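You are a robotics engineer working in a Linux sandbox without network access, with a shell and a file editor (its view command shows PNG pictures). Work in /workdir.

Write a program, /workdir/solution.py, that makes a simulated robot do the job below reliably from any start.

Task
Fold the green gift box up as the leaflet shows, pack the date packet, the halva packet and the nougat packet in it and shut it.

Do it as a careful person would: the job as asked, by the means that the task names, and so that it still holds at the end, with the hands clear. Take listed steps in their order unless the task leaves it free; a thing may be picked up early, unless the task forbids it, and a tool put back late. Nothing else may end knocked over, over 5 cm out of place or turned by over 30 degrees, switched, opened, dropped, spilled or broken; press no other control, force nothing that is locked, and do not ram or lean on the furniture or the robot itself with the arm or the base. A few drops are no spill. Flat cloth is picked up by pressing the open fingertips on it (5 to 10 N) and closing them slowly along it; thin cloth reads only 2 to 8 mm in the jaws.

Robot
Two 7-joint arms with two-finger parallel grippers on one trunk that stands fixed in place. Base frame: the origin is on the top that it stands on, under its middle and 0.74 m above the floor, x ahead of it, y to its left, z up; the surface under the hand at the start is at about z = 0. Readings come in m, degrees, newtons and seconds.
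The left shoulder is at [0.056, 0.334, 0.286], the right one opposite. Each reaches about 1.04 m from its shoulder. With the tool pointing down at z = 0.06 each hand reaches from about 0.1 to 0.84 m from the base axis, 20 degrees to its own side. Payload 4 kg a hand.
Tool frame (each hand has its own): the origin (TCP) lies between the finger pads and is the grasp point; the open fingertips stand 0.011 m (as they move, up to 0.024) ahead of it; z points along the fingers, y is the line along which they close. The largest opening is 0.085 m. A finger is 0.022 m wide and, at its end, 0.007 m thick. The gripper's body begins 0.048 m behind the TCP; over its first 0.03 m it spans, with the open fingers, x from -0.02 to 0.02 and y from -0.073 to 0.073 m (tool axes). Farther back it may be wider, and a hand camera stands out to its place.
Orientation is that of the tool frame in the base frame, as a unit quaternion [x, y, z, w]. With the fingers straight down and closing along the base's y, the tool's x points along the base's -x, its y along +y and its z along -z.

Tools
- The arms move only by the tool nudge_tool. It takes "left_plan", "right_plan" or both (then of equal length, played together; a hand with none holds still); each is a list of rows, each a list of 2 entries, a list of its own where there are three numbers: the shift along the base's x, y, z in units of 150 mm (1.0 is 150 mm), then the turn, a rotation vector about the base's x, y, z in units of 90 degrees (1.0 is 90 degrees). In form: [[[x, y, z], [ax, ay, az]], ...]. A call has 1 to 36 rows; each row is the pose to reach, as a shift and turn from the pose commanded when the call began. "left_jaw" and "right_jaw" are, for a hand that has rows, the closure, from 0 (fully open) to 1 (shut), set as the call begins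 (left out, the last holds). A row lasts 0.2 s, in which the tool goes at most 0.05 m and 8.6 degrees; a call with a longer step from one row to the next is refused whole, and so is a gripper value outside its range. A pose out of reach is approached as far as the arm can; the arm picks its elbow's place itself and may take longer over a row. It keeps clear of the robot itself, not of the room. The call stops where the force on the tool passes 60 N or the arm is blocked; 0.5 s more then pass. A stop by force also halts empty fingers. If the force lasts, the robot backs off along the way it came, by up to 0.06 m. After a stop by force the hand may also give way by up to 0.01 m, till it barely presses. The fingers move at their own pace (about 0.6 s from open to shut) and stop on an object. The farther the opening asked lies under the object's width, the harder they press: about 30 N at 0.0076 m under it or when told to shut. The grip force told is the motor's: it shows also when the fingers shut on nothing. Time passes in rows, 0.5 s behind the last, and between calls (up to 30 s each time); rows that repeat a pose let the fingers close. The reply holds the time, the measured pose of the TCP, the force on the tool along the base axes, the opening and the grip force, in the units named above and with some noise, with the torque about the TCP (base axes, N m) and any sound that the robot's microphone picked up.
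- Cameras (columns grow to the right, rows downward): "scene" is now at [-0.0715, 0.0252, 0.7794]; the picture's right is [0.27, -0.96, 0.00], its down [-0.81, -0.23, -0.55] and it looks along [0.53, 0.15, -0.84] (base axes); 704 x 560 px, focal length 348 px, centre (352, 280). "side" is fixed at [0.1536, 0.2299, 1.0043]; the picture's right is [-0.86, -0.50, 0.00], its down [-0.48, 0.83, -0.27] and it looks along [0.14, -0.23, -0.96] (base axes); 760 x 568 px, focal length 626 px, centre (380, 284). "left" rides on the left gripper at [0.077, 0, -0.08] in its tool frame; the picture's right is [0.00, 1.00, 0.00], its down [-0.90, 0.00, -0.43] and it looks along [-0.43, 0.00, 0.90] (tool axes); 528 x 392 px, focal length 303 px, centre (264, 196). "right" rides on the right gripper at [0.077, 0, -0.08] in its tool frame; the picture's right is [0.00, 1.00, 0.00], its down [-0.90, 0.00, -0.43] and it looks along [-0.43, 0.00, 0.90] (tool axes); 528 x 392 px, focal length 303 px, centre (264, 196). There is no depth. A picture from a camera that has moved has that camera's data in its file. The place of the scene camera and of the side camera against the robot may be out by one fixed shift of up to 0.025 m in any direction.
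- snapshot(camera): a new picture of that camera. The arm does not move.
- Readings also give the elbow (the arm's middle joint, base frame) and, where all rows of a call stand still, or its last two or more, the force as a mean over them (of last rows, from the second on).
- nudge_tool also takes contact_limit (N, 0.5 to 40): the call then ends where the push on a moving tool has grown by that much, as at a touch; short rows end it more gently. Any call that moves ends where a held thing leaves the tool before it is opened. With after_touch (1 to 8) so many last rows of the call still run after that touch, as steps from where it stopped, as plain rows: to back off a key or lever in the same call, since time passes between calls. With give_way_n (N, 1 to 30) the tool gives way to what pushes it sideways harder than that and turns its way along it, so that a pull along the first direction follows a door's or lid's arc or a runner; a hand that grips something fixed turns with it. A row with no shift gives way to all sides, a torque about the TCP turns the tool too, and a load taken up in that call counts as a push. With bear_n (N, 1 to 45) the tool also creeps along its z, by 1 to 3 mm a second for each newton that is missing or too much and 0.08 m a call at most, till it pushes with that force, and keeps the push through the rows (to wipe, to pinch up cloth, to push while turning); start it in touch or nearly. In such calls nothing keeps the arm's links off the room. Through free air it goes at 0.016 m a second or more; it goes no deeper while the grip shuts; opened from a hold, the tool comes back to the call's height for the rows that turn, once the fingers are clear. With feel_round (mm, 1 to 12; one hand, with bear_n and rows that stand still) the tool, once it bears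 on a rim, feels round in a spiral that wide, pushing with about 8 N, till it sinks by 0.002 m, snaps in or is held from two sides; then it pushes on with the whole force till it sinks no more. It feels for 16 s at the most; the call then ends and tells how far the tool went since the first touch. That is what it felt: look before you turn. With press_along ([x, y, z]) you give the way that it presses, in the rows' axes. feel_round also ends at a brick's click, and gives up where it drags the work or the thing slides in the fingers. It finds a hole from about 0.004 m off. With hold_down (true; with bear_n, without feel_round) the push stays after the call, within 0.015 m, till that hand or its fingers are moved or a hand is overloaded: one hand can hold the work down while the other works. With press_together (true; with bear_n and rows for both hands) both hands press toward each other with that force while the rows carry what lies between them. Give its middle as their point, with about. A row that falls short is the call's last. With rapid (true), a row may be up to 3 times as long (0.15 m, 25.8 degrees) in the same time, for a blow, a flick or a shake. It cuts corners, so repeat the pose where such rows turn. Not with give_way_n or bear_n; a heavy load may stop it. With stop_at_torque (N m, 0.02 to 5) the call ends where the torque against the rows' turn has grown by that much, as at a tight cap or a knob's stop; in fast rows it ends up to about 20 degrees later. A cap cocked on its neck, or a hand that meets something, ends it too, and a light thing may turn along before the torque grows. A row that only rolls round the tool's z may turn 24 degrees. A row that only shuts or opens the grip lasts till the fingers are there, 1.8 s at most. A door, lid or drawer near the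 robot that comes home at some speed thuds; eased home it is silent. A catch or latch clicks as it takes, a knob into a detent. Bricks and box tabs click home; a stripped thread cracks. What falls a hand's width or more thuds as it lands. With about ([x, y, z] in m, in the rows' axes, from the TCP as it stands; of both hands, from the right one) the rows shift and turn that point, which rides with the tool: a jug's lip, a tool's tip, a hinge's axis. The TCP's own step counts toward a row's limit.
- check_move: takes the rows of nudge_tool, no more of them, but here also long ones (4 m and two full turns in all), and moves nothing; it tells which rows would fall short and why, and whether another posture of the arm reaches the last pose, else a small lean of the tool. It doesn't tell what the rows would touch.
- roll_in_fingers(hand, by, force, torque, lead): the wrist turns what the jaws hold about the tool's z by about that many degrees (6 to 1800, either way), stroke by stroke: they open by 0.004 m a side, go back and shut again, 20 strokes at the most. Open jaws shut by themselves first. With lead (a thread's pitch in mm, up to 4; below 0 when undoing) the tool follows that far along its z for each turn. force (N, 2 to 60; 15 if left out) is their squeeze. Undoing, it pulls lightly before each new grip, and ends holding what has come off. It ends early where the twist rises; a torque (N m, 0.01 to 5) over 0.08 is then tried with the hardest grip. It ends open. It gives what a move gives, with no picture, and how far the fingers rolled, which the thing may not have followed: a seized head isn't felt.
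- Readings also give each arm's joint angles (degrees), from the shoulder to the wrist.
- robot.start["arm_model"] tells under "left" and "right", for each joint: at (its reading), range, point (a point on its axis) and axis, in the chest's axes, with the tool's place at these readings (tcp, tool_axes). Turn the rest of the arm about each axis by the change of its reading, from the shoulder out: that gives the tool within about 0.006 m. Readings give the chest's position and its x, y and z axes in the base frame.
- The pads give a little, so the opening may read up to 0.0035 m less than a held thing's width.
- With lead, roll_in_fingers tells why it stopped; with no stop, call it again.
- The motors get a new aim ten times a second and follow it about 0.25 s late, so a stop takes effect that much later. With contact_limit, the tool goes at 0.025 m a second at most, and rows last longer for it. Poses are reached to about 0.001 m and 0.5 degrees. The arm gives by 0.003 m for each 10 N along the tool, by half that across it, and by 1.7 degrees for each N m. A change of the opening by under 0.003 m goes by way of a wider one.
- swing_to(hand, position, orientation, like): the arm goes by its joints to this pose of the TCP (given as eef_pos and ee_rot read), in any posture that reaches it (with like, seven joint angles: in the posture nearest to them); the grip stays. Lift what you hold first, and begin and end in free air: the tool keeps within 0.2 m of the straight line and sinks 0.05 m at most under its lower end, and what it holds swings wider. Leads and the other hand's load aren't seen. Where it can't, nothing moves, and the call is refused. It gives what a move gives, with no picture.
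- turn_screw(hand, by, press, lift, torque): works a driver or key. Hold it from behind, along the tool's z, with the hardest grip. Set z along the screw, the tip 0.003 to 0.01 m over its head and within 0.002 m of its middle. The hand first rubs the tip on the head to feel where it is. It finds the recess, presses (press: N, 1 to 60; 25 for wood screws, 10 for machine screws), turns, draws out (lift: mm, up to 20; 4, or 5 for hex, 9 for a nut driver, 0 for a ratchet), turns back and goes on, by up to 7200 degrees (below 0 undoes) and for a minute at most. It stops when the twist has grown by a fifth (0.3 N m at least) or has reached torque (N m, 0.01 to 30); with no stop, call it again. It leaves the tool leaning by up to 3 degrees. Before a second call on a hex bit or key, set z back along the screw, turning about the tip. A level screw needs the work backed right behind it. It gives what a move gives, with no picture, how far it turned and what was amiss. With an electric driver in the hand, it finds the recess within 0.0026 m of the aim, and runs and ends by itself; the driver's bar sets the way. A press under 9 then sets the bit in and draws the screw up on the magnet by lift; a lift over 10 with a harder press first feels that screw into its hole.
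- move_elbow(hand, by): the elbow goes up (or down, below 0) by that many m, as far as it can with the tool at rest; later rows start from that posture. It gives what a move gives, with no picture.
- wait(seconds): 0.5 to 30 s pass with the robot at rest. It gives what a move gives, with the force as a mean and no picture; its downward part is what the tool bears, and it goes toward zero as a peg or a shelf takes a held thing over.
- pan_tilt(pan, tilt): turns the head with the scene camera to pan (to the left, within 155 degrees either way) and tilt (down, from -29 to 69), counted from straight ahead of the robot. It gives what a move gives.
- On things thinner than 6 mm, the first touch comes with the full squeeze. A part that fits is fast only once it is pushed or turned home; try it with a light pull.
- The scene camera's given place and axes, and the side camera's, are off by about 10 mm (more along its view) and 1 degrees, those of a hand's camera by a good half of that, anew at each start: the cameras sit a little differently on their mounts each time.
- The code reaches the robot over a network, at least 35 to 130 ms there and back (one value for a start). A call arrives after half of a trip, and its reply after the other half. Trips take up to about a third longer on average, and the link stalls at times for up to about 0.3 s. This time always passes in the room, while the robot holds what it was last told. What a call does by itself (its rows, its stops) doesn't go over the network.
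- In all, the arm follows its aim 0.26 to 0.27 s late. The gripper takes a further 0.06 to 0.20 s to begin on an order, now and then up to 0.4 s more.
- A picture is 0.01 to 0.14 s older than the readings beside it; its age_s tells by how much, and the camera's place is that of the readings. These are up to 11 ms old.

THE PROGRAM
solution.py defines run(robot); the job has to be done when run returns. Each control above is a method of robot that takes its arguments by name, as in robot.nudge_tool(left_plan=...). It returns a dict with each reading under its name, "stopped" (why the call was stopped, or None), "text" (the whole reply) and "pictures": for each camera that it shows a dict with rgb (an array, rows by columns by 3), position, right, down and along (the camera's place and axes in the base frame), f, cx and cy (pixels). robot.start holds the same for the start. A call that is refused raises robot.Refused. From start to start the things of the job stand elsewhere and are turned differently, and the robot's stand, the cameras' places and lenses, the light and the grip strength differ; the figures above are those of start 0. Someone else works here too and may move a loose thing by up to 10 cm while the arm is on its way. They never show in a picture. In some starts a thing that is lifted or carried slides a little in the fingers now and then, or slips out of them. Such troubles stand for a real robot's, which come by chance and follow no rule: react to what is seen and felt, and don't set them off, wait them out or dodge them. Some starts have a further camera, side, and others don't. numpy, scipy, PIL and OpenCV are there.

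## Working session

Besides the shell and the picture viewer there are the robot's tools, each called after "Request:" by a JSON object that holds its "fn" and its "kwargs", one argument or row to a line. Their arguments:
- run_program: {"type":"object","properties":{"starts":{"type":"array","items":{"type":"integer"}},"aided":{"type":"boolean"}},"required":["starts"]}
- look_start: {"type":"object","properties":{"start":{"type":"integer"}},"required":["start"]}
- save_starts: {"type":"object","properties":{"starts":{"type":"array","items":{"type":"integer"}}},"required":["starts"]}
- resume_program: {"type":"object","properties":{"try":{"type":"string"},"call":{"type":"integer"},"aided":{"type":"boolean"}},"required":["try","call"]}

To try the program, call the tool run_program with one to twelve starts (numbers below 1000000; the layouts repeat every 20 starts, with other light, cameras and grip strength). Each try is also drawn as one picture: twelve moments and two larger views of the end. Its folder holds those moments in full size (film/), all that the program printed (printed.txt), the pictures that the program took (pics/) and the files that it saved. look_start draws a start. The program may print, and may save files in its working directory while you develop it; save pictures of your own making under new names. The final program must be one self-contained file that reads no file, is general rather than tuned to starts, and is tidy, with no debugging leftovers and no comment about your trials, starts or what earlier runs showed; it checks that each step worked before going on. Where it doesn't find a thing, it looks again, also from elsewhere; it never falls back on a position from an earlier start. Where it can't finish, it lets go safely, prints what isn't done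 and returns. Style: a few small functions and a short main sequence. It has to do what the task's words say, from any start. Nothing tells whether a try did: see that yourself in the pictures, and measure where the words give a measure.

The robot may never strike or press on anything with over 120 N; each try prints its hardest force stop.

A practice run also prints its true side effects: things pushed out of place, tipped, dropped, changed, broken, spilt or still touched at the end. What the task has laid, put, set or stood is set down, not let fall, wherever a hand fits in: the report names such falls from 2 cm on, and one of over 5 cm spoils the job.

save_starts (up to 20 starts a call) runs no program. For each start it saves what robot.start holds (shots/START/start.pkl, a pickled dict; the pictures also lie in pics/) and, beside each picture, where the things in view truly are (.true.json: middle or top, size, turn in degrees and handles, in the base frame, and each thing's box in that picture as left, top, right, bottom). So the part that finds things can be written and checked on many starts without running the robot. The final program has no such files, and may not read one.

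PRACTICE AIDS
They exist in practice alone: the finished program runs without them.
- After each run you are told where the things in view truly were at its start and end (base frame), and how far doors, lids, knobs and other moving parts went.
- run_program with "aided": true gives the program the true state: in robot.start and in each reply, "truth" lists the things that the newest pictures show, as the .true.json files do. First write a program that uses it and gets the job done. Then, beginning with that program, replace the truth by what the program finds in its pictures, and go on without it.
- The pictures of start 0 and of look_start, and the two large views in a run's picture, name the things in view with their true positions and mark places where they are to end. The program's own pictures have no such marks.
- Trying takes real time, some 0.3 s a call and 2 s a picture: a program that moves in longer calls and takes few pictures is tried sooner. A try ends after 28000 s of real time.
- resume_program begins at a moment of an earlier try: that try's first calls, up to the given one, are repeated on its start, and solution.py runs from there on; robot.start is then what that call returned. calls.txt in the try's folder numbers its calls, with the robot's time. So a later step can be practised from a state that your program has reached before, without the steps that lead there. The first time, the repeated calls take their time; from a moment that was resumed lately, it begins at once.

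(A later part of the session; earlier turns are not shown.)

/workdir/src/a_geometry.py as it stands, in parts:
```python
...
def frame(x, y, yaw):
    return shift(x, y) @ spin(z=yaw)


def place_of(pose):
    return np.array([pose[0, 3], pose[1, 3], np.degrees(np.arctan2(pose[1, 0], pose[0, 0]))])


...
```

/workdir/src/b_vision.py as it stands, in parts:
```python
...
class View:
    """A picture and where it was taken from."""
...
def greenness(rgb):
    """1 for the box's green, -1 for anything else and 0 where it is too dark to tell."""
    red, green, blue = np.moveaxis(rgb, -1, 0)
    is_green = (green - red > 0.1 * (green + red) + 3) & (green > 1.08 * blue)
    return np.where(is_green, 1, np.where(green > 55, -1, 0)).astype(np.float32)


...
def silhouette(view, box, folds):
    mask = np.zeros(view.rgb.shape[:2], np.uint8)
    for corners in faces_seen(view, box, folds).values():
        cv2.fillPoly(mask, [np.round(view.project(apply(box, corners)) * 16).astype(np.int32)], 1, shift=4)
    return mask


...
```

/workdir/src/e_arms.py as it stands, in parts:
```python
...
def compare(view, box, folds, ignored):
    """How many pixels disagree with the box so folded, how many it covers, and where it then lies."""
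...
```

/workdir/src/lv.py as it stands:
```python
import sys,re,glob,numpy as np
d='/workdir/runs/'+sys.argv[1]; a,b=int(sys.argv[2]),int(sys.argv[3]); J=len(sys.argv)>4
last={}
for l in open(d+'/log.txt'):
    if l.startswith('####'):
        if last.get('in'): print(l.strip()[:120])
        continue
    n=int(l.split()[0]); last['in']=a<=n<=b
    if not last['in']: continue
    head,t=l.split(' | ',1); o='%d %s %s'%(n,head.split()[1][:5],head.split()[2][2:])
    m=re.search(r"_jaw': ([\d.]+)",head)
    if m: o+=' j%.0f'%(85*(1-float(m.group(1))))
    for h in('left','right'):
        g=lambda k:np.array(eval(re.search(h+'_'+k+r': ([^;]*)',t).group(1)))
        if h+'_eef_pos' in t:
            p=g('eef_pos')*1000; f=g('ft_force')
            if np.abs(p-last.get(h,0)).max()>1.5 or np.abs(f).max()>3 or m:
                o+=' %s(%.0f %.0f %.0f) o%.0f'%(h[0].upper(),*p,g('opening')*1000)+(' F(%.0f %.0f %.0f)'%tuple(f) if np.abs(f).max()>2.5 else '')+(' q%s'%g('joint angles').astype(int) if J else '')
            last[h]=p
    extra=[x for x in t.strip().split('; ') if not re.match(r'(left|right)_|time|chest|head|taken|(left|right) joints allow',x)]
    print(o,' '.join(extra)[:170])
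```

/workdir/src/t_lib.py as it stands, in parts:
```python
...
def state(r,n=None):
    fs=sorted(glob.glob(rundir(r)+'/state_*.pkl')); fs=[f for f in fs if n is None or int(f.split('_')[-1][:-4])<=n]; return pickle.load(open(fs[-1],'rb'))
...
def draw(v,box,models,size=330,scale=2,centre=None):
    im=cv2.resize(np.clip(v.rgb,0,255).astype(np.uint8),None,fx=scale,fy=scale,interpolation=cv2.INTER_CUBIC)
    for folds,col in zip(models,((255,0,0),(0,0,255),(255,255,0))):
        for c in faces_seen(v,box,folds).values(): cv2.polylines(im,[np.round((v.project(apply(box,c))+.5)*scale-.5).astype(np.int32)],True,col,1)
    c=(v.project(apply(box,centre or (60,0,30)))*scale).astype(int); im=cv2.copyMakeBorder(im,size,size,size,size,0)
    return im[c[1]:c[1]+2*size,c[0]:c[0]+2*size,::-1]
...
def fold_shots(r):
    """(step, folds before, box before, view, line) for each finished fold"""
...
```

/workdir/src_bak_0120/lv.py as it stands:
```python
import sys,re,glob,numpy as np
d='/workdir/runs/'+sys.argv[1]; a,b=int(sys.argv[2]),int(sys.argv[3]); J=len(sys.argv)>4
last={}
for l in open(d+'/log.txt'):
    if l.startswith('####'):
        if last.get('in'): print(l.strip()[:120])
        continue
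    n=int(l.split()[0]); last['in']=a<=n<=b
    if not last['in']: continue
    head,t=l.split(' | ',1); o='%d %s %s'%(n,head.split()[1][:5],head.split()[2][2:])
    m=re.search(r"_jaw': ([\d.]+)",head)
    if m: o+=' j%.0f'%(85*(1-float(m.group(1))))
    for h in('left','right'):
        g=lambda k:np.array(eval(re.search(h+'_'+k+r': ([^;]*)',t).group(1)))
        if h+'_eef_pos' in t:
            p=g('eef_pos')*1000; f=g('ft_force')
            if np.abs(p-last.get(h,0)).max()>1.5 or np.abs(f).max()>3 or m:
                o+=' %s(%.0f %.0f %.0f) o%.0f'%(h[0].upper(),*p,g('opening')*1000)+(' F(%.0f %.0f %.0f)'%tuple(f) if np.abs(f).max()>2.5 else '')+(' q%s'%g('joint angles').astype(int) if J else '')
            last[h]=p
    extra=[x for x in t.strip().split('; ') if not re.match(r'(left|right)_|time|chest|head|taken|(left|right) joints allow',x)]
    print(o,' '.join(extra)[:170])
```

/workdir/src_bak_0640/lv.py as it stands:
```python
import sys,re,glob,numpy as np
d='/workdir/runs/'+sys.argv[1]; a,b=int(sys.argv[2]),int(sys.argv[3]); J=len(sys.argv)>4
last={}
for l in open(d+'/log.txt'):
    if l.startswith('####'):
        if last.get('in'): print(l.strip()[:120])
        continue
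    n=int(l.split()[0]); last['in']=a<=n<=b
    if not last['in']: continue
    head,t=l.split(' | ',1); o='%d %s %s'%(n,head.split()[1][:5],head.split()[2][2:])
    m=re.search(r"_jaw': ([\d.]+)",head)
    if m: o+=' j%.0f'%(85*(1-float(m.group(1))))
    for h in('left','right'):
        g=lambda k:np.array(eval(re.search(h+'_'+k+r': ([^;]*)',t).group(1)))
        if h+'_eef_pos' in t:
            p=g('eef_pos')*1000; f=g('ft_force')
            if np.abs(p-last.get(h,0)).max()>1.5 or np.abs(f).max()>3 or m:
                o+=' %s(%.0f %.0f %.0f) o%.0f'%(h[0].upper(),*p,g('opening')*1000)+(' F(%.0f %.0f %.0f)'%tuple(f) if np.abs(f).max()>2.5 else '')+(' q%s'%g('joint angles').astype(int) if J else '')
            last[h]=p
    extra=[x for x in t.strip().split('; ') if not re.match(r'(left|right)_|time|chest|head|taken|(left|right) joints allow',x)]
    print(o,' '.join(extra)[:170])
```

```bash
cd /workdir/src; cat > /tmp/ends.py <<'EOF'
import sys,glob
from PIL import Image, ImageDraw
rs=sys.argv[1:]; W=400; H=297; c=3
o=Image.new('RGB',(W*c,H*((len(rs)+c-1)//c)))
for k,r in enumerate(rs):
    f=sorted(glob.glob(f'/workdir/runs/{r}/pics/*_right.png'))[-1]
    im=Image.open(f).convert('RGB').resize((W,H)); ImageDraw.Draw(im).text((4,4),r,fill=(255,255,0)); o.paste(im,(W*(k%c),H*(k//c)))
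o.save('/workdir/v/a.png')
EOF
python3 /tmp/ends.py 074_start134 074_start130 074_start102 074_start103 074_start104 074_start105 071_start117 071_start109 071_start100 071_start101; grep "####" ../runs/074_start134/log.txt | cut -c1-100; grep -n "passed its limit" ../runs/074_start134/log.txt | cut -c1-30
```

```text
#### 27 t55 survey: (326 357 -26) e  () c0 
#### grip halva right
#### aside halva (190 60 -30)
#### tow (300 240 36)
#### recovered
#### attempt
#### attempt
#### 94 t246 raise the front wall: (297 254 33) e  (18 12 2 2 9 18) c0 
#### attempt
#### 121 t325 raise the back wall: (297 254 33) e  (2 6 19) c0 
#### tow (390 260 -18)
#### attempt
#### 151 t414 left ears in: (391 259 -18) e  (2 2 3) c0 
#### tow (300 300 9)
#### attempt
#### 187 t526 right ears in: (301 299 9) e  (1 2 3) c0 
#### attempt
#### 217 t594 right side: (300 301 9) e  (1 7 15) c2 
#### tow (315 280 0)
#### attempt
#### 258 t686 left side: (317 284 1) e  (1 7 12) c4 
#### tow (315 280 9)
#### attempt
#### 294 t773 left wing: (317 283 8) e  (3 6 6) c4 
#### tow (300 220 -27)
#### attempt
#### 330 t865 right wing: (301 221 -27) e  (5 8 11) c4 
#### attempt
#### 349 t909 flap: (302 222 -28) e  (3 10 13) c4 
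#### grip date left
#### 374 t954 pack date: (302 222 -28) e  () c4 
#### grip halva right
#### 398 t993 pack halva: (302 222 -28) e  () c4 
#### grip nougat right
#### 424 t1034 pack nougat: (302 222 -28) e  () c4 
#### tow (270 200 -18)
#### attempt
#### 456 t1099 shut: (268 198 -18) e  (2 5 12 30 36 39 32 44) c4 
#### end
69:65 nudge_tool t=167.6 {} | 
```

View /workdir/v/a.png

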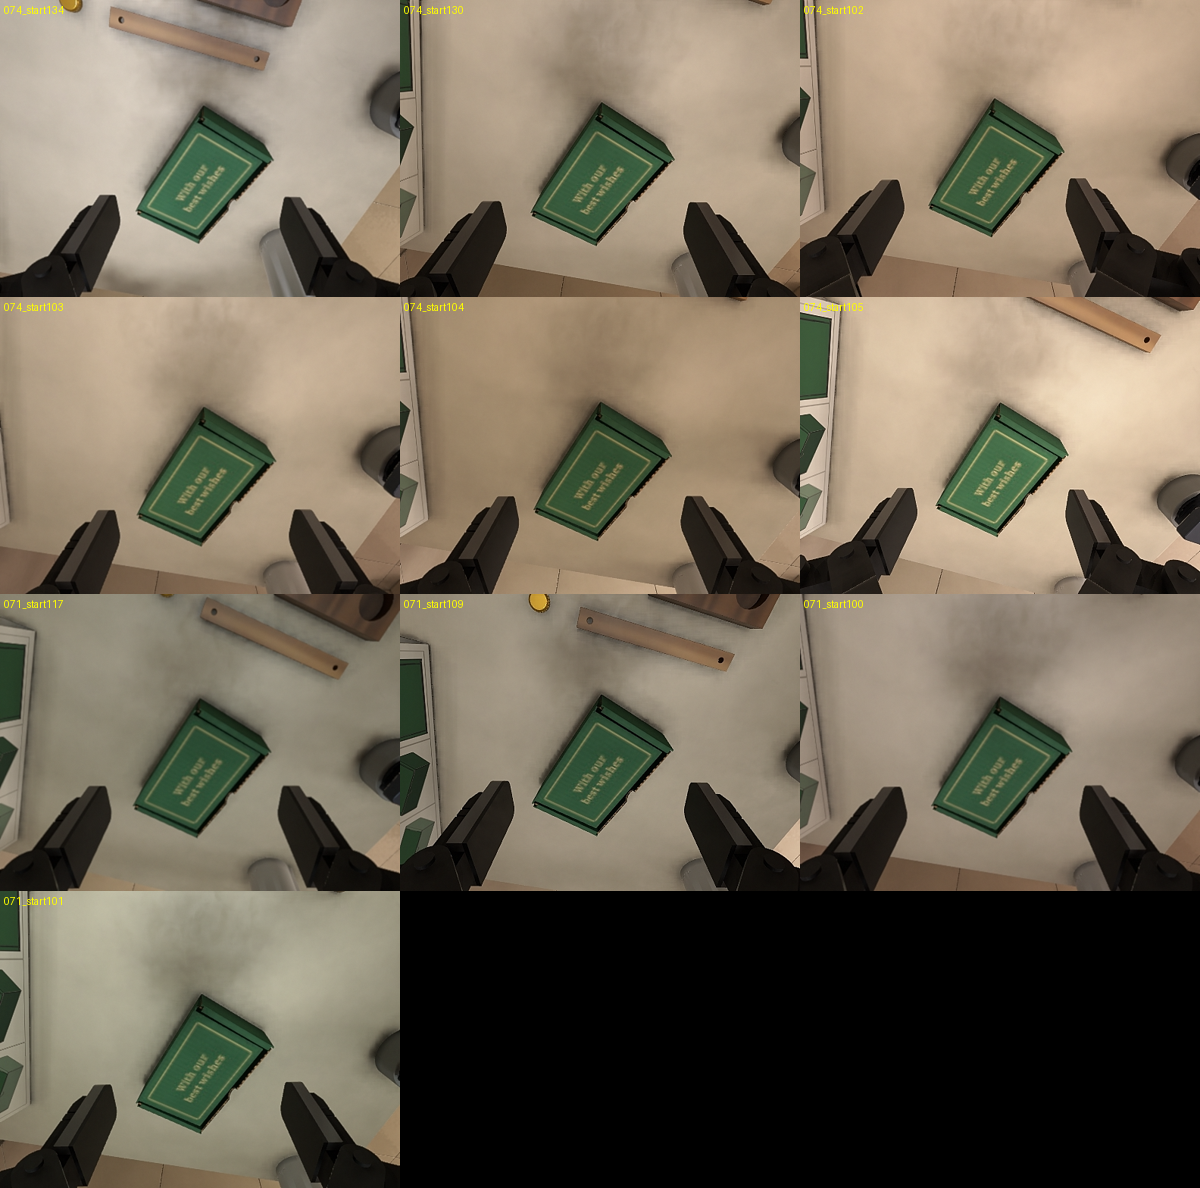

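```bash
cd /workdir/src; python3 lv.py 074_start134 57 92 q | cut -c1-250; grep "^65 " ../runs/074_start134/log.txt | cut -c1-900
```

```text
57 snaps None 
58 nudge 153.1 j4 L(312 263 54) o4 q[  5  29   0 131 -15  29 -24] R(330 -249 250) o0 q[  0   1 -16 116   0  62  28] 
59 nudge 153.9 L(311 264 29) o4 q[  4  33  -1 132 -16  24 -22] 
60 nudge 155.7 L(312 264 28) o4 F(-2 1 24) q[  4  33  -1 133 -16  23 -22] 
61 snaps None 
62 nudge 161.4 j85 L(312 264 28) o4 F(-2 1 25) q[  4  33  -1 133 -16  23 -22] R(233 87 211) o85 q[ 36  33 -49  91  26  67 115] 
63 nudge 163.2 j85 L(312 264 28) o4 F(-1 1 25) q[  4  33  -1 133 -16  23 -22] R(173 173 20) o85 q[ 56  54 -36  90  40  49  98] 
64 nudge 166.6 L(312 264 28) o3 F(-2 2 26) q[  4  33  -1 132 -16  23 -22] R(184 180 11) o86 F(-7 -5 5) q[ 54  57 -38  88  41  50 105] 
65 nudge 167.6 L(313 264 29) o4 F(0 1 4) q[  4  33  -1 133 -16  23 -22] stops so far: 1, the hardest at 60 N stopped in row 3 (left hand): the force on the tool passed its limit at 60 N (the readings are from after the stop) the commanded pos
66 nudge 169.0 j85 L(313 264 29) o4 F(0 2 4) q[  4  33  -1 133 -16  23 -22] R(184 180 33) o85 q[ 56  52 -37  91  44  48 101] stops so far: 1, the hardest at 60 N
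67 nudge 172.2 j85 L(313 264 29) o4 q[  4  33  -1 133 -16  23 -22] R(186 179 246) o85 q[ 51  37 -47  76  31  75 113] stops so far: 1, the hardest at 60 N
68 nudge 173.8 j19 L(312 264 48) o19 q[  5  29   0 132 -15  27 -24] R(186 179 246) o85 q[ 51  37 -47  76  31  75 113] stops so far: 1, the hardest at 60 N
69 nudge 177.2 j49 L(312 264 246) o49 q[  8   4   3 115  -8  69 -34] R(186 179 246) o85 q[ 51  37 -47  76  31  75 113] stops so far: 1, the hardest at 60 N
70 nudge 178.0 stops so far: 1, the hardest at 60 N
71 nudge 183.2 L(350 521 249) o49 q[-20   9  14 108  -2  63  81] R(330 -249 250) o85 q[  6   1  -9 117   0  62  28] stops so far: 1, the hardest at 60 N
72 swing 185.0 stops so far: 1, the hardest at 60 N
73 swing 186.0 stops so far: 1, the hardest at 60 N
#### recovered
#### attempt
74 snaps None 
75 snaps None 
76 nudge 202.6 j4 L(318 268 55) o4 q[  2  29  -2 130 -12  30 -26] R(330 -250 250) o85 q[  6   0  -9 117   0  62  28] stops so far: 1, the hardest at 60 N
77 nudge 203.4 L(318 269 30) o4 q[  2  33  -3 131 -13  25 -25] stops so far: 1, the hardest at 60 N
78 nudge 205.2 L(318 269 28) o3 F(-2 2 24) q[  2  33  -3 131 -13  24 -25] stops so far: 1, the hardest at 60 N
79 snaps None 
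80 nudge 210.9 j85 L(318 269 28) o3 F(-2 1 25) q[  2  33  -3 131 -13  24 -25] R(235 91 213) o85 q[ 41  30 -39  91  20  65 121] stops so far: 1, the hardest at 60 N
81 nudge 212.7 j85 L(318 269 28) o3 F(-2 1 24) q[  2  33  -3 131 -13  24 -25] R(177 179 19) o85 q[ 60  52 -28  89  31  46 105] stops so far: 1, the hardest at 60 N
82 nudge 216.1 L(319 269 28) o3 F(-2 2 25) q[  2  33  -3 131 -13  24 -25] R(187 184 11) o86 F(-8 -6 3) q[ 59  54 -29  87  33  46 111] stops so far: 1, the hardest at 60 N
83 nudge 219.1 L(320 269 28) o3 F(-0 2 24) q[  2  33  -3 131 -13  24 -25] R(230 212 52) o85 F(-4 -1 -1) q[ 71  45 -14  96  48  33  93] stops so far: 1, the hardest at 60 N
84 nudge 220.9 L(320 269 28) o3 F(1 2 24) q[  2  33  -3 131 -13  24 -25] R(264 235 34) o86 F(-7 -11 17) q[ 68  49 -14  91  48  34  96] stops so far: 1, the hardest at 60 N
85 wait 231.5 L(320 269 28) o3 F(2 3 25) q[  2  33  -3 131 -13  24 -25] R(267 236 28) o86 F(-2 -3 9) q[ 68  50 -14  90  49  33  96] stops so far: 1, the hardest at 60 N
86 nudge 233.2 L(320 269 28) o3 F(0 2 24) q[  2  33  -3 131 -13  24 -25] R(217 205 50) o85 q[ 76  44  -9 100  50  30  87] stops so far: 1, the hardest at 60 N
87 nudge 235.5 L(320 269 28) o3 F(0 3 25) q[  2  33  -3 131 -13  24 -25] R(276 88 244) o85 q[ 36  30 -41  85  20  71 132] stops so far: 1, the hardest at 60 N
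88 nudge 236.6 L(318 269 62) o4 q[  3  28  -1 130 -12  31 -26] stops so far: 1, the hardest at 60 N stopped in row 3 (left hand): the held thing left the tool the commanded pose is now the measured one
89 nudge 238.2 L(315 268 246) o4 q[  5   4   0 114  -7  69 -34] stops so far: 1, the hardest at 60 N
90 nudge 239.0 stops so far: 1, the hardest at 60 N
91 nudge 243.8 L(350 521 250) o4 q[-23   8  11 108  -1  63  80] R(330 -249 249) o85 q[ 10   0  -7 117   0  61  27] stops so far: 1, the hardest at 60 N
92 swing 245.4 stops so far: 1, the hardest at 60 N
65 nudge_tool t=167.6 {} | time: 167.6; left_eef_pos: [0.3128, 0.2639, 0.0289]; left_ee_rot: [0.954, 0.282, -0.093, 0.031]; left_ft_force: [0.1, 0.7, 4.1]; left_wrist_torque: [-0.01, -0.03, 0.02]; left_opening: 0.0037; left_gripper_force: 0.9; left_joint angles: [4.5, 33.3, -1.6, 133.2, -16.7, 23.0, -22.9]; left_elbow: [0.2921, 0.3172, 0.6389]; right_eef_pos: [0.1839, 0.1806, 0.0122]; right_ee_rot: [-0.285, 0.958, 0.012, 0.029]; right_ft_force: [-0.4, 1.0, 0.2]; right_wrist_torque: [0.02, -0.05, -0.01]; right_opening: 0.0853; right_gripper_force: 0.1; right_joint angles: [56.9, 54.5, -35.6, 92.1, 45.3, 45.9, 100.0]; right_elbow: [0.2505, -0.0494, 0.5336]; right joints allow a turn about the tool's z of: [320.0, -90.0]; chest position: [0.0001, 0.0, 0.2859]; chest axes: [[1.0, 0.0, 0.0], [0.0, 1.0, 0.0], [0.0, 0.0, 1.0]]; head pan, tilt: [24.1, 57.2]; stops so far: 1, the hardest at 60 N;
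```

```bash
cd /workdir/src; python3 lv.py 074_start103 388 412 | cut -c1-200; grep "####" ../runs/074_start105/log.txt | cut -c1-100 | head -32
```

```text
388 snaps None 
#### 388 t957 pack halva: (303 110 -19) e  () c4
389 snaps None 
390 check None every row is in reach
391 nudge 963.0 j56 L(128 -95 149) o56 R(330 -250 250) o3 
392 snaps None 
393 nudge 964.3 L(126 -94 64) o56 
394 nudge 966.5 L(126 -95 39) o56 stopped in row 4 (left hand): the force on the tool changed by as much as was asked the commanded pose now lies on the row's line, as far along as the tool got
395 nudge 968.9 j71 L(126 -94 58) o71 R(330 -250 250) o3 
396 nudge 972.2 j85 L(125 -95 245) o85 R(330 -250 250) o3 
397 nudge 974.0 j18 L(125 -95 245) o85 R(331 -249 269) o18 
398 nudge 975.6 j48 L(125 -95 245) o85 R(331 -249 251) o48 
399 nudge 976.5 
400 nudge 980.9 L(348 517 253) o85 R(330 -251 250) o48 
401 swing 982.6 L(350 520 250) o85 
402 swing 984.5 R(330 -250 250) o48 
#### recovered
403 snaps None 
404 snaps None 
405 check None every row is in reach
406 nudge 991.0 j56 L(113 -155 151) o56 R(330 -250 251) o48 
407 snaps None 
408 nudge 992.4 L(112 -153 69) o56 
409 nudge 994.4 L(114 -152 32) o56 
410 nudge 996.3 j25 L(114 -152 32) o34 R(330 -250 250) o48 
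#### grip nougat left
411 nudge 997.7 L(113 -153 119) o34 
412 nudge 998.9 L(182 -152 120) o34 
#### search halva (543 -115 134)
#### 77 t147 survey: (334 66 9) e  () c0 
#### tow (300 120 9)
#### attempt
#### 107 t241 raise the front wall: (303 108 11) e  (6 12 21) c0 
#### attempt
#### 136 t321 raise the back wall: (302 108 11) e  (4 10 17) c0 
#### tow (390 60 0)
#### attempt
#### 165 t405 left ears in: (390 60 -1) e  (5 6 7) c0 
#### tow (390 100 0)
#### attempt
#### 200 t511 right ears in: (391 98 0) e  (4 5 6) c0 
#### search halva (588 -38 139)
#### attempt
#### 240 t599 right side: (390 95 -0) e  (6 12 18) c2 
#### attempt
#### 271 t666 left side: (393 91 -1) e  (4 11 17) c4 
#### attempt
#### 297 t729 left wing: (394 87 -2) e  (6 10 11) c4 
#### tow (360 60 -9)
#### attempt
#### 333 t808 right wing: (359 64 -11) e  (5 9 11) c4 
#### attempt
#### 352 t844 flap: (356 62 -12) e  (10 10 11) c4 
#### grip date left
#### 377 t888 pack date: (357 63 -12) e  () c4 
#### grip halva right
#### 402 t930 pack halva: (357 63 -12) e  () c4 
#### grip nougat right
#### 429 t975 pack nougat: (358 66 -12) e  () c4 
#### attempt
```

View /workdir/runs/074_start105/film.png

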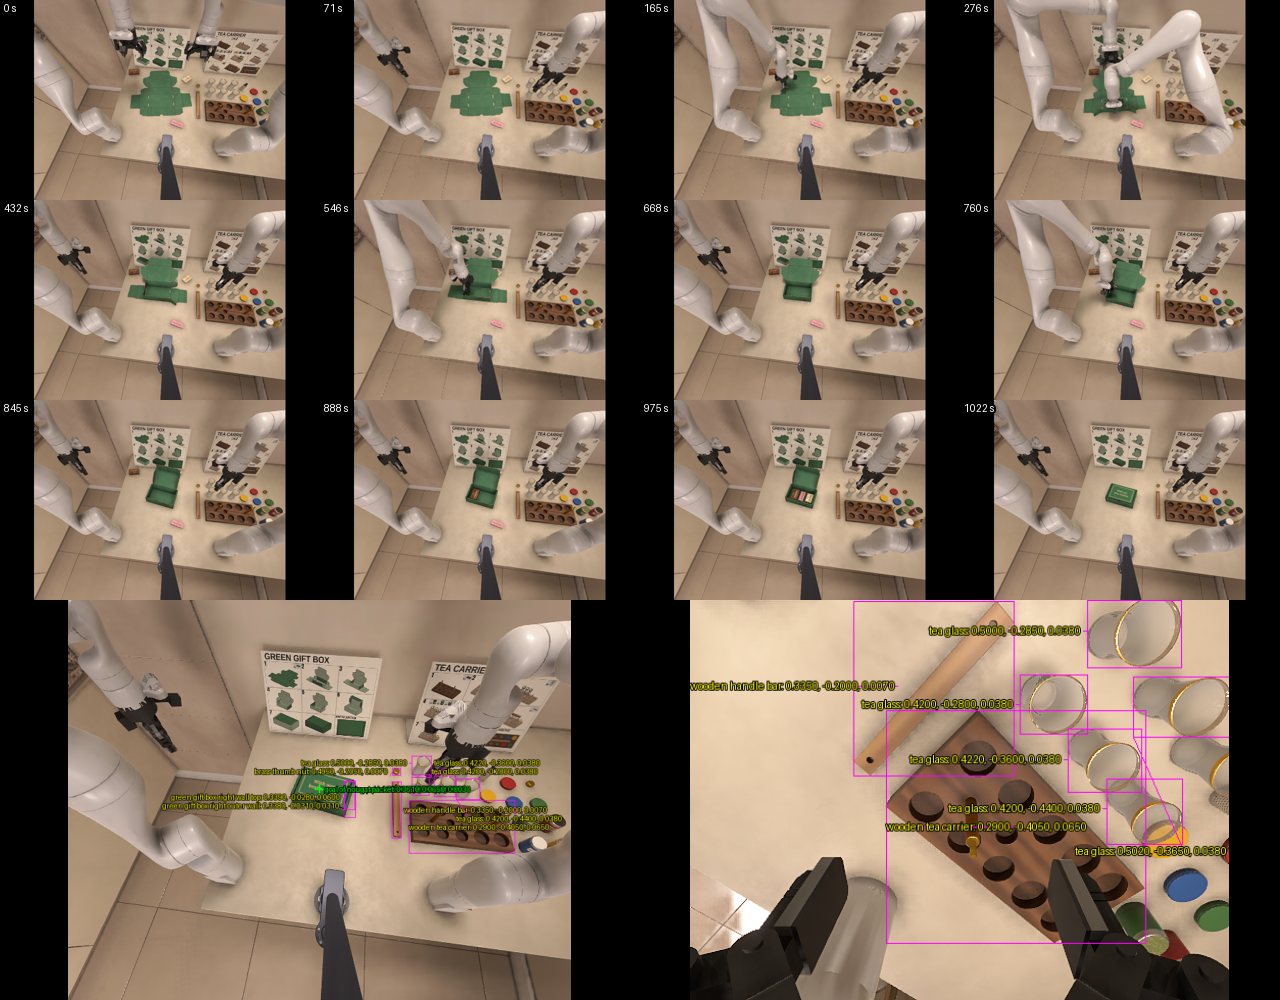

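```bash
cd /workdir/src; cat > /tmp/fl.py <<'EOF'
import os; os.chdir('/workdir/src'); exec(open('t_lib.py').read())
ims=[]
for a in sys.argv[1:]:
    r,nm=a.split(':')
    for s,before,box,v,l in fold_shots(r):
        if nm in s.name:
            og=state(r)['other_green']
            ch=[{**before,**{c:np.interp(p,(0,1),(before.get(c,0),an)) for c,an in s.folds.items()}} for p in (1,.5,0)]
            fits=[compare(v,box,c,og) for c in ch]; print(r,s.name,[f[0] for f in fits],fits[0][1],[place_of(f[2]) for f in fits])
            im=draw(v,fits[0][2],ch[:1],200,2).copy()
            green,covered=greenness(v.rgb),silhouette(v,fits[0][2],ch[0])>0
            patches=ndimage.label(green>0)[0]; card=(green>0)&np.isin(patches,patches[covered])
            wp=ndimage.binary_fill_holes(ndimage.binary_closing(card,iterations=3))
            bad=ndimage.binary_opening(np.where(covered,(green<0)&~wp,card)&~og)
            keep=v.rgb.copy(); v.rgb[bad]=(255,0,255); v.rgb[og]=v.rgb[og]*.5+(0,0,120); im2=draw(v,fits[0][2],[],200,2); v.rgb=keep
            ims.append(np.vstack([im,im2]))
cv2.imwrite('/workdir/v/a.png',np.hstack(ims))
EOF
python3 /tmp/fl.py 074_start105:flap 071_start117:flap 074_start103:flap 074_start102:flap
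```

```text
074_start105 fold the flap [np.int64(817), np.int64(936), np.int64(969)] 8492 [array([356.5,  62. , -11.9]), array([356.5,  62. , -11.9]), array([356.5,  62. , -11.9])]
071_start117 fold the flap [np.int64(310), np.int64(511), np.int64(607)] 10706 [array([312.6, 122.9, -11.3]), array([312.6, 122.9, -11.3]), array([312.6, 122.9, -11.3])]
074_start103 fold the flap [np.int64(355), np.int64(777), np.int64(1001)] 6106 [array([302.6, 109.8, -19.2]), array([302.5, 109.8, -19.2]), array([302.6, 109.8, -19.3])]
074_start102 fold the flap [np.int64(294), np.int64(508), np.int64(545)] 5941 [array([351.1, 109.4, -11. ]), array([351.1, 109.4, -11. ]), array([351.1, 109.3, -11. ])]
```

View /workdir/v/a.png

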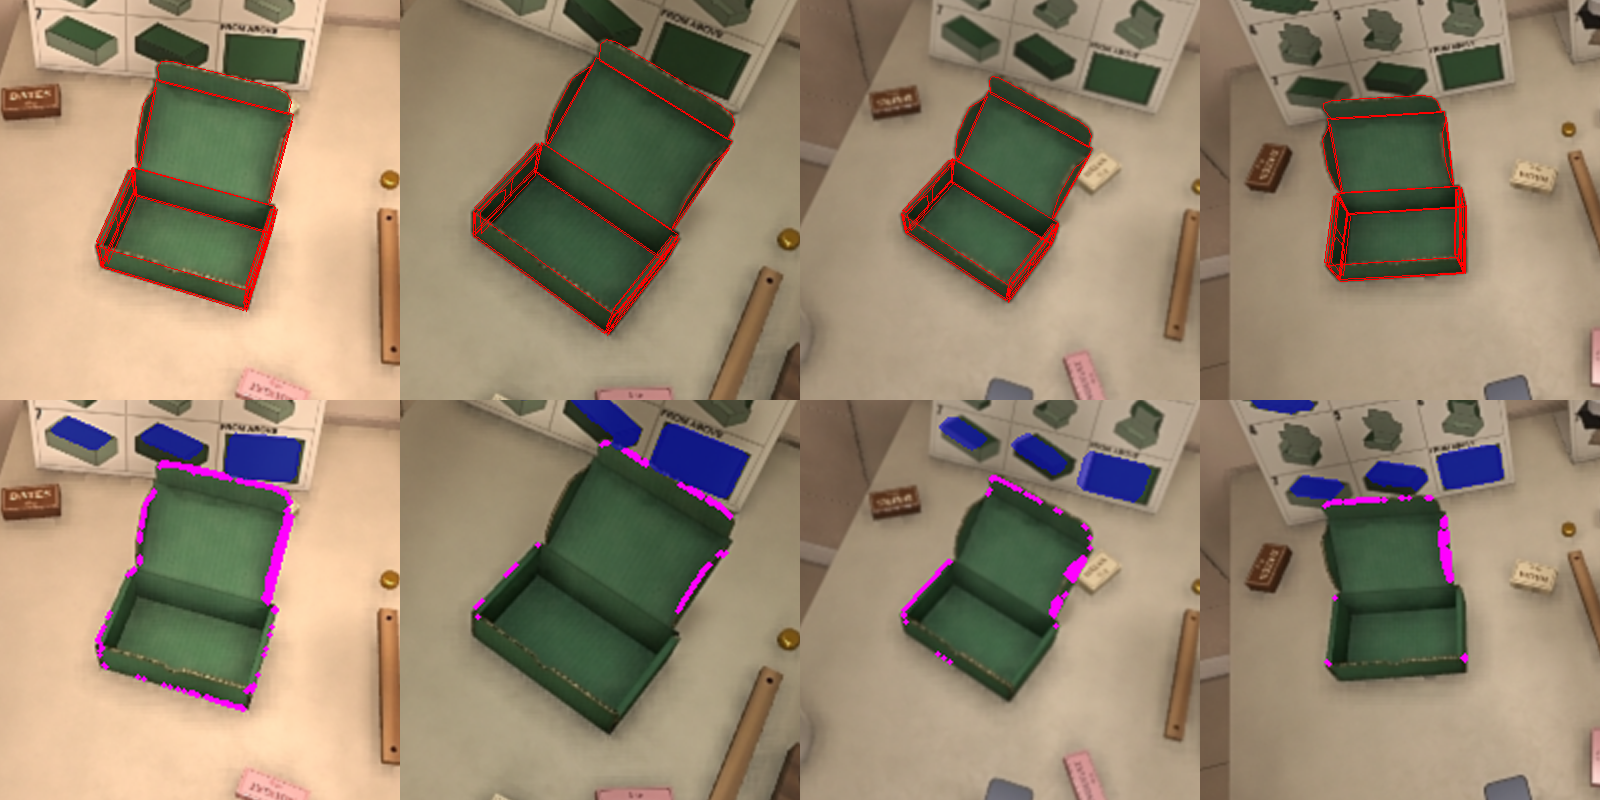

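```bash
cd /workdir/src; cat > /tmp/gm.py <<'EOF'
import os; os.chdir('/workdir/src'); exec(open('t_lib.py').read())
seen=set(); out=[]
for d in sorted(glob.glob('/workdir/runs/0[4-9]*'),reverse=True):
    r=os.path.basename(d); n=r.split('start')[1]
    fs=sorted(glob.glob(d+'/state_*.pkl'))
    if n in seen or not fs or not os.path.exists(d+'/pics/007_scene.png'): continue
    S=pickle.load(open(fs[0],'rb'))
    if S['folds']: continue
    seen.add(n); row=[]
    for name in (sorted(glob.glob(d+'/pics/*_scene.png'))[1],sorted(glob.glob(d+'/pics/*_left.png'))[2],sorted(glob.glob(d+'/pics/*_right.png'))[2]):
        nm=os.path.basename(name)[:-4]; j=json.load(open(name[:-4]+'.json')); j['rgb']=np.array(Image.open(name).convert('RGB')); v=View(j,nm.split('_')[1],S['mounts'][nm.split('_')[1]])
        m=cv2.erode(silhouette(v,S['box'],{}),np.ones((9,9)))>0; p=v.rgb[m]; p=p[p[:,1]>45]
        row+=[np.percentile((p[:,1]-p[:,0]-3)/(p[:,1]+p[:,0]),25),np.percentile(p[:,1]/p[:,2],25)]
    out.append((*row,int(n)))
out=np.array(out); np.set_printoptions(precision=2)
print(len(out)); print(out[np.argsort(out[:,0])][:6]); print(out.min(0),np.median(out,0))
EOF
python3 /tmp/gm.py
```

```text
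25
[[  0.12   1.46   0.13   1.42   0.15   1.39 105.  ]
 [  0.12   1.48   0.15   1.43   0.16   1.42  60.  ]
 [  0.13   1.44   0.11   1.49   0.13   1.47 104.  ]
 [  0.14   1.42   0.13   1.43   0.13   1.44  68.  ]
 [  0.15   1.34   0.15   1.36   0.16   1.34 100.  ]
 [  0.15   1.4    0.14   1.39   0.14   1.41 102.  ]]
[ 0.12  1.25  0.11  1.23  0.13  1.28 42.  ] [ 0.17  1.38  0.16  1.36  0.16  1.37 88.  ]
```

Request:
{"fn": "save_starts", "kwargs": {
  "starts": [500,501,502,503,504,505,506,507,508,509,510,511,512,513,514,515,516,517,518,519]
}}

```text
shots/500: start.pkl, pics/000_scene.true.json, pics/000_right.true.json, pics/000_left.true.json, pics/000_side.true.json
shots/501: start.pkl, pics/000_scene.true.json, pics/000_right.true.json, pics/000_left.true.json, pics/000_side.true.json
shots/502: start.pkl, pics/000_scene.true.json, pics/000_right.true.json, pics/000_left.true.json, pics/000_side.true.json
shots/503: start.pkl, pics/000_scene.true.json, pics/000_right.true.json, pics/000_left.true.json, pics/000_side.true.json
shots/504: start.pkl, pics/000_scene.true.json, pics/000_right.true.json, pics/000_left.true.json, pics/000_side.true.json
shots/505: start.pkl, pics/000_scene.true.json, pics/000_right.true.json, pics/000_left.true.json, pics/000_side.true.json
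shots/506: start.pkl, pics/000_scene.true.json, pics/000_right.true.json, pics/000_left.true.json, pics/000_side.true.json
shots/507: start.pkl, pics/000_scene.true.json, pics/000_right.true.json, pics/000_left.true.json, pics/000_side.true.json
shots/508: start.pkl, pics/000_scene.true.json, pics/000_right.true.json, pics/000_left.true.json, pics/000_side.true.json
shots/509: start.pkl, pics/000_scene.true.json, pics/000_right.true.json, pics/000_left.true.json, pics/000_side.true.json
shots/510: start.pkl, pics/000_scene.true.json, pics/000_right.true.json, pics/000_left.true.json, pics/000_side.true.json
shots/511: start.pkl, pics/000_scene.true.json, pics/000_right.true.json, pics/000_left.true.json, pics/000_side.true.json
shots/512: start.pkl, pics/000_scene.true.json, pics/000_right.true.json, pics/000_left.true.json, pics/000_side.true.json
shots/513: start.pkl, pics/000_scene.true.json, pics/000_right.true.json, pics/000_left.true.json, pics/000_side.true.json
shots/514: start.pkl, pics/000_scene.true.json, pics/000_right.true.json, pics/000_left.true.json, pics/000_side.true.json
shots/515: start.pkl, pics/000_scene.true.json, pics/000_right.true.json, pics/000_left.true.json, pics/000_side.true.json
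shots/516: start.pkl, pics/000_scene.true.json, pics/000_right.true.json, pics/000_left.true.json, pics/000_side.true.json
shots/517: start.pkl, pics/000_scene.true.json, pics/000_right.true.json, pics/000_left.true.json, pics/000_side.true.json
shots/518: start.pkl, pics/000_scene.true.json, pics/000_right.true.json, pics/000_left.true.json, pics/000_side.true.json
shots/519: start.pkl, pics/000_scene.true.json, pics/000_right.true.json, pics/000_left.true.json, pics/000_side.true.json
```

Request:
{"fn": "save_starts", "kwargs": {
  "starts": [520,521,522,523,524,525,526,527,528,529,530,531,532,533,534,535,536,537,538,539]
}}

```text
shots/520: start.pkl, pics/000_scene.true.json, pics/000_right.true.json, pics/000_left.true.json, pics/000_side.true.json
shots/521: start.pkl, pics/000_scene.true.json, pics/000_right.true.json, pics/000_left.true.json, pics/000_side.true.json
shots/522: start.pkl, pics/000_scene.true.json, pics/000_right.true.json, pics/000_left.true.json, pics/000_side.true.json
shots/523: start.pkl, pics/000_scene.true.json, pics/000_right.true.json, pics/000_left.true.json, pics/000_side.true.json
shots/524: start.pkl, pics/000_scene.true.json, pics/000_right.true.json, pics/000_left.true.json, pics/000_side.true.json
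shots/525: start.pkl, pics/000_scene.true.json, pics/000_right.true.json, pics/000_left.true.json, pics/000_side.true.json
shots/526: start.pkl, pics/000_scene.true.json, pics/000_right.true.json, pics/000_left.true.json, pics/000_side.true.json
shots/527: start.pkl, pics/000_scene.true.json, pics/000_right.true.json, pics/000_left.true.json, pics/000_side.true.json
shots/528: start.pkl, pics/000_scene.true.json, pics/000_right.true.json, pics/000_left.true.json, pics/000_side.true.json
shots/529: start.pkl, pics/000_scene.true.json, pics/000_right.true.json, pics/000_left.true.json, pics/000_side.true.json
shots/530: start.pkl, pics/000_scene.true.json, pics/000_right.true.json, pics/000_left.true.json, pics/000_side.true.json
shots/531: start.pkl, pics/000_scene.true.json, pics/000_right.true.json, pics/000_left.true.json, pics/000_side.true.json
shots/532: start.pkl, pics/000_scene.true.json, pics/000_right.true.json, pics/000_left.true.json, pics/000_side.true.json
shots/533: start.pkl, pics/000_scene.true.json, pics/000_right.true.json, pics/000_left.true.json, pics/000_side.true.json
shots/534: start.pkl, pics/000_scene.true.json, pics/000_right.true.json, pics/000_left.true.json, pics/000_side.true.json
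shots/535: start.pkl, pics/000_scene.true.json, pics/000_right.true.json, pics/000_left.true.json, pics/000_side.true.json
shots/536: start.pkl, pics/000_scene.true.json, pics/000_right.true.json, pics/000_left.true.json, pics/000_side.true.json
shots/537: start.pkl, pics/000_scene.true.json, pics/000_right.true.json, pics/000_left.true.json, pics/000_side.true.json
shots/538: start.pkl, pics/000_scene.true.json, pics/000_right.true.json, pics/000_left.true.json, pics/000_side.true.json
shots/539: start.pkl, pics/000_scene.true.json, pics/000_right.true.json, pics/000_left.true.json, pics/000_side.true.json
```

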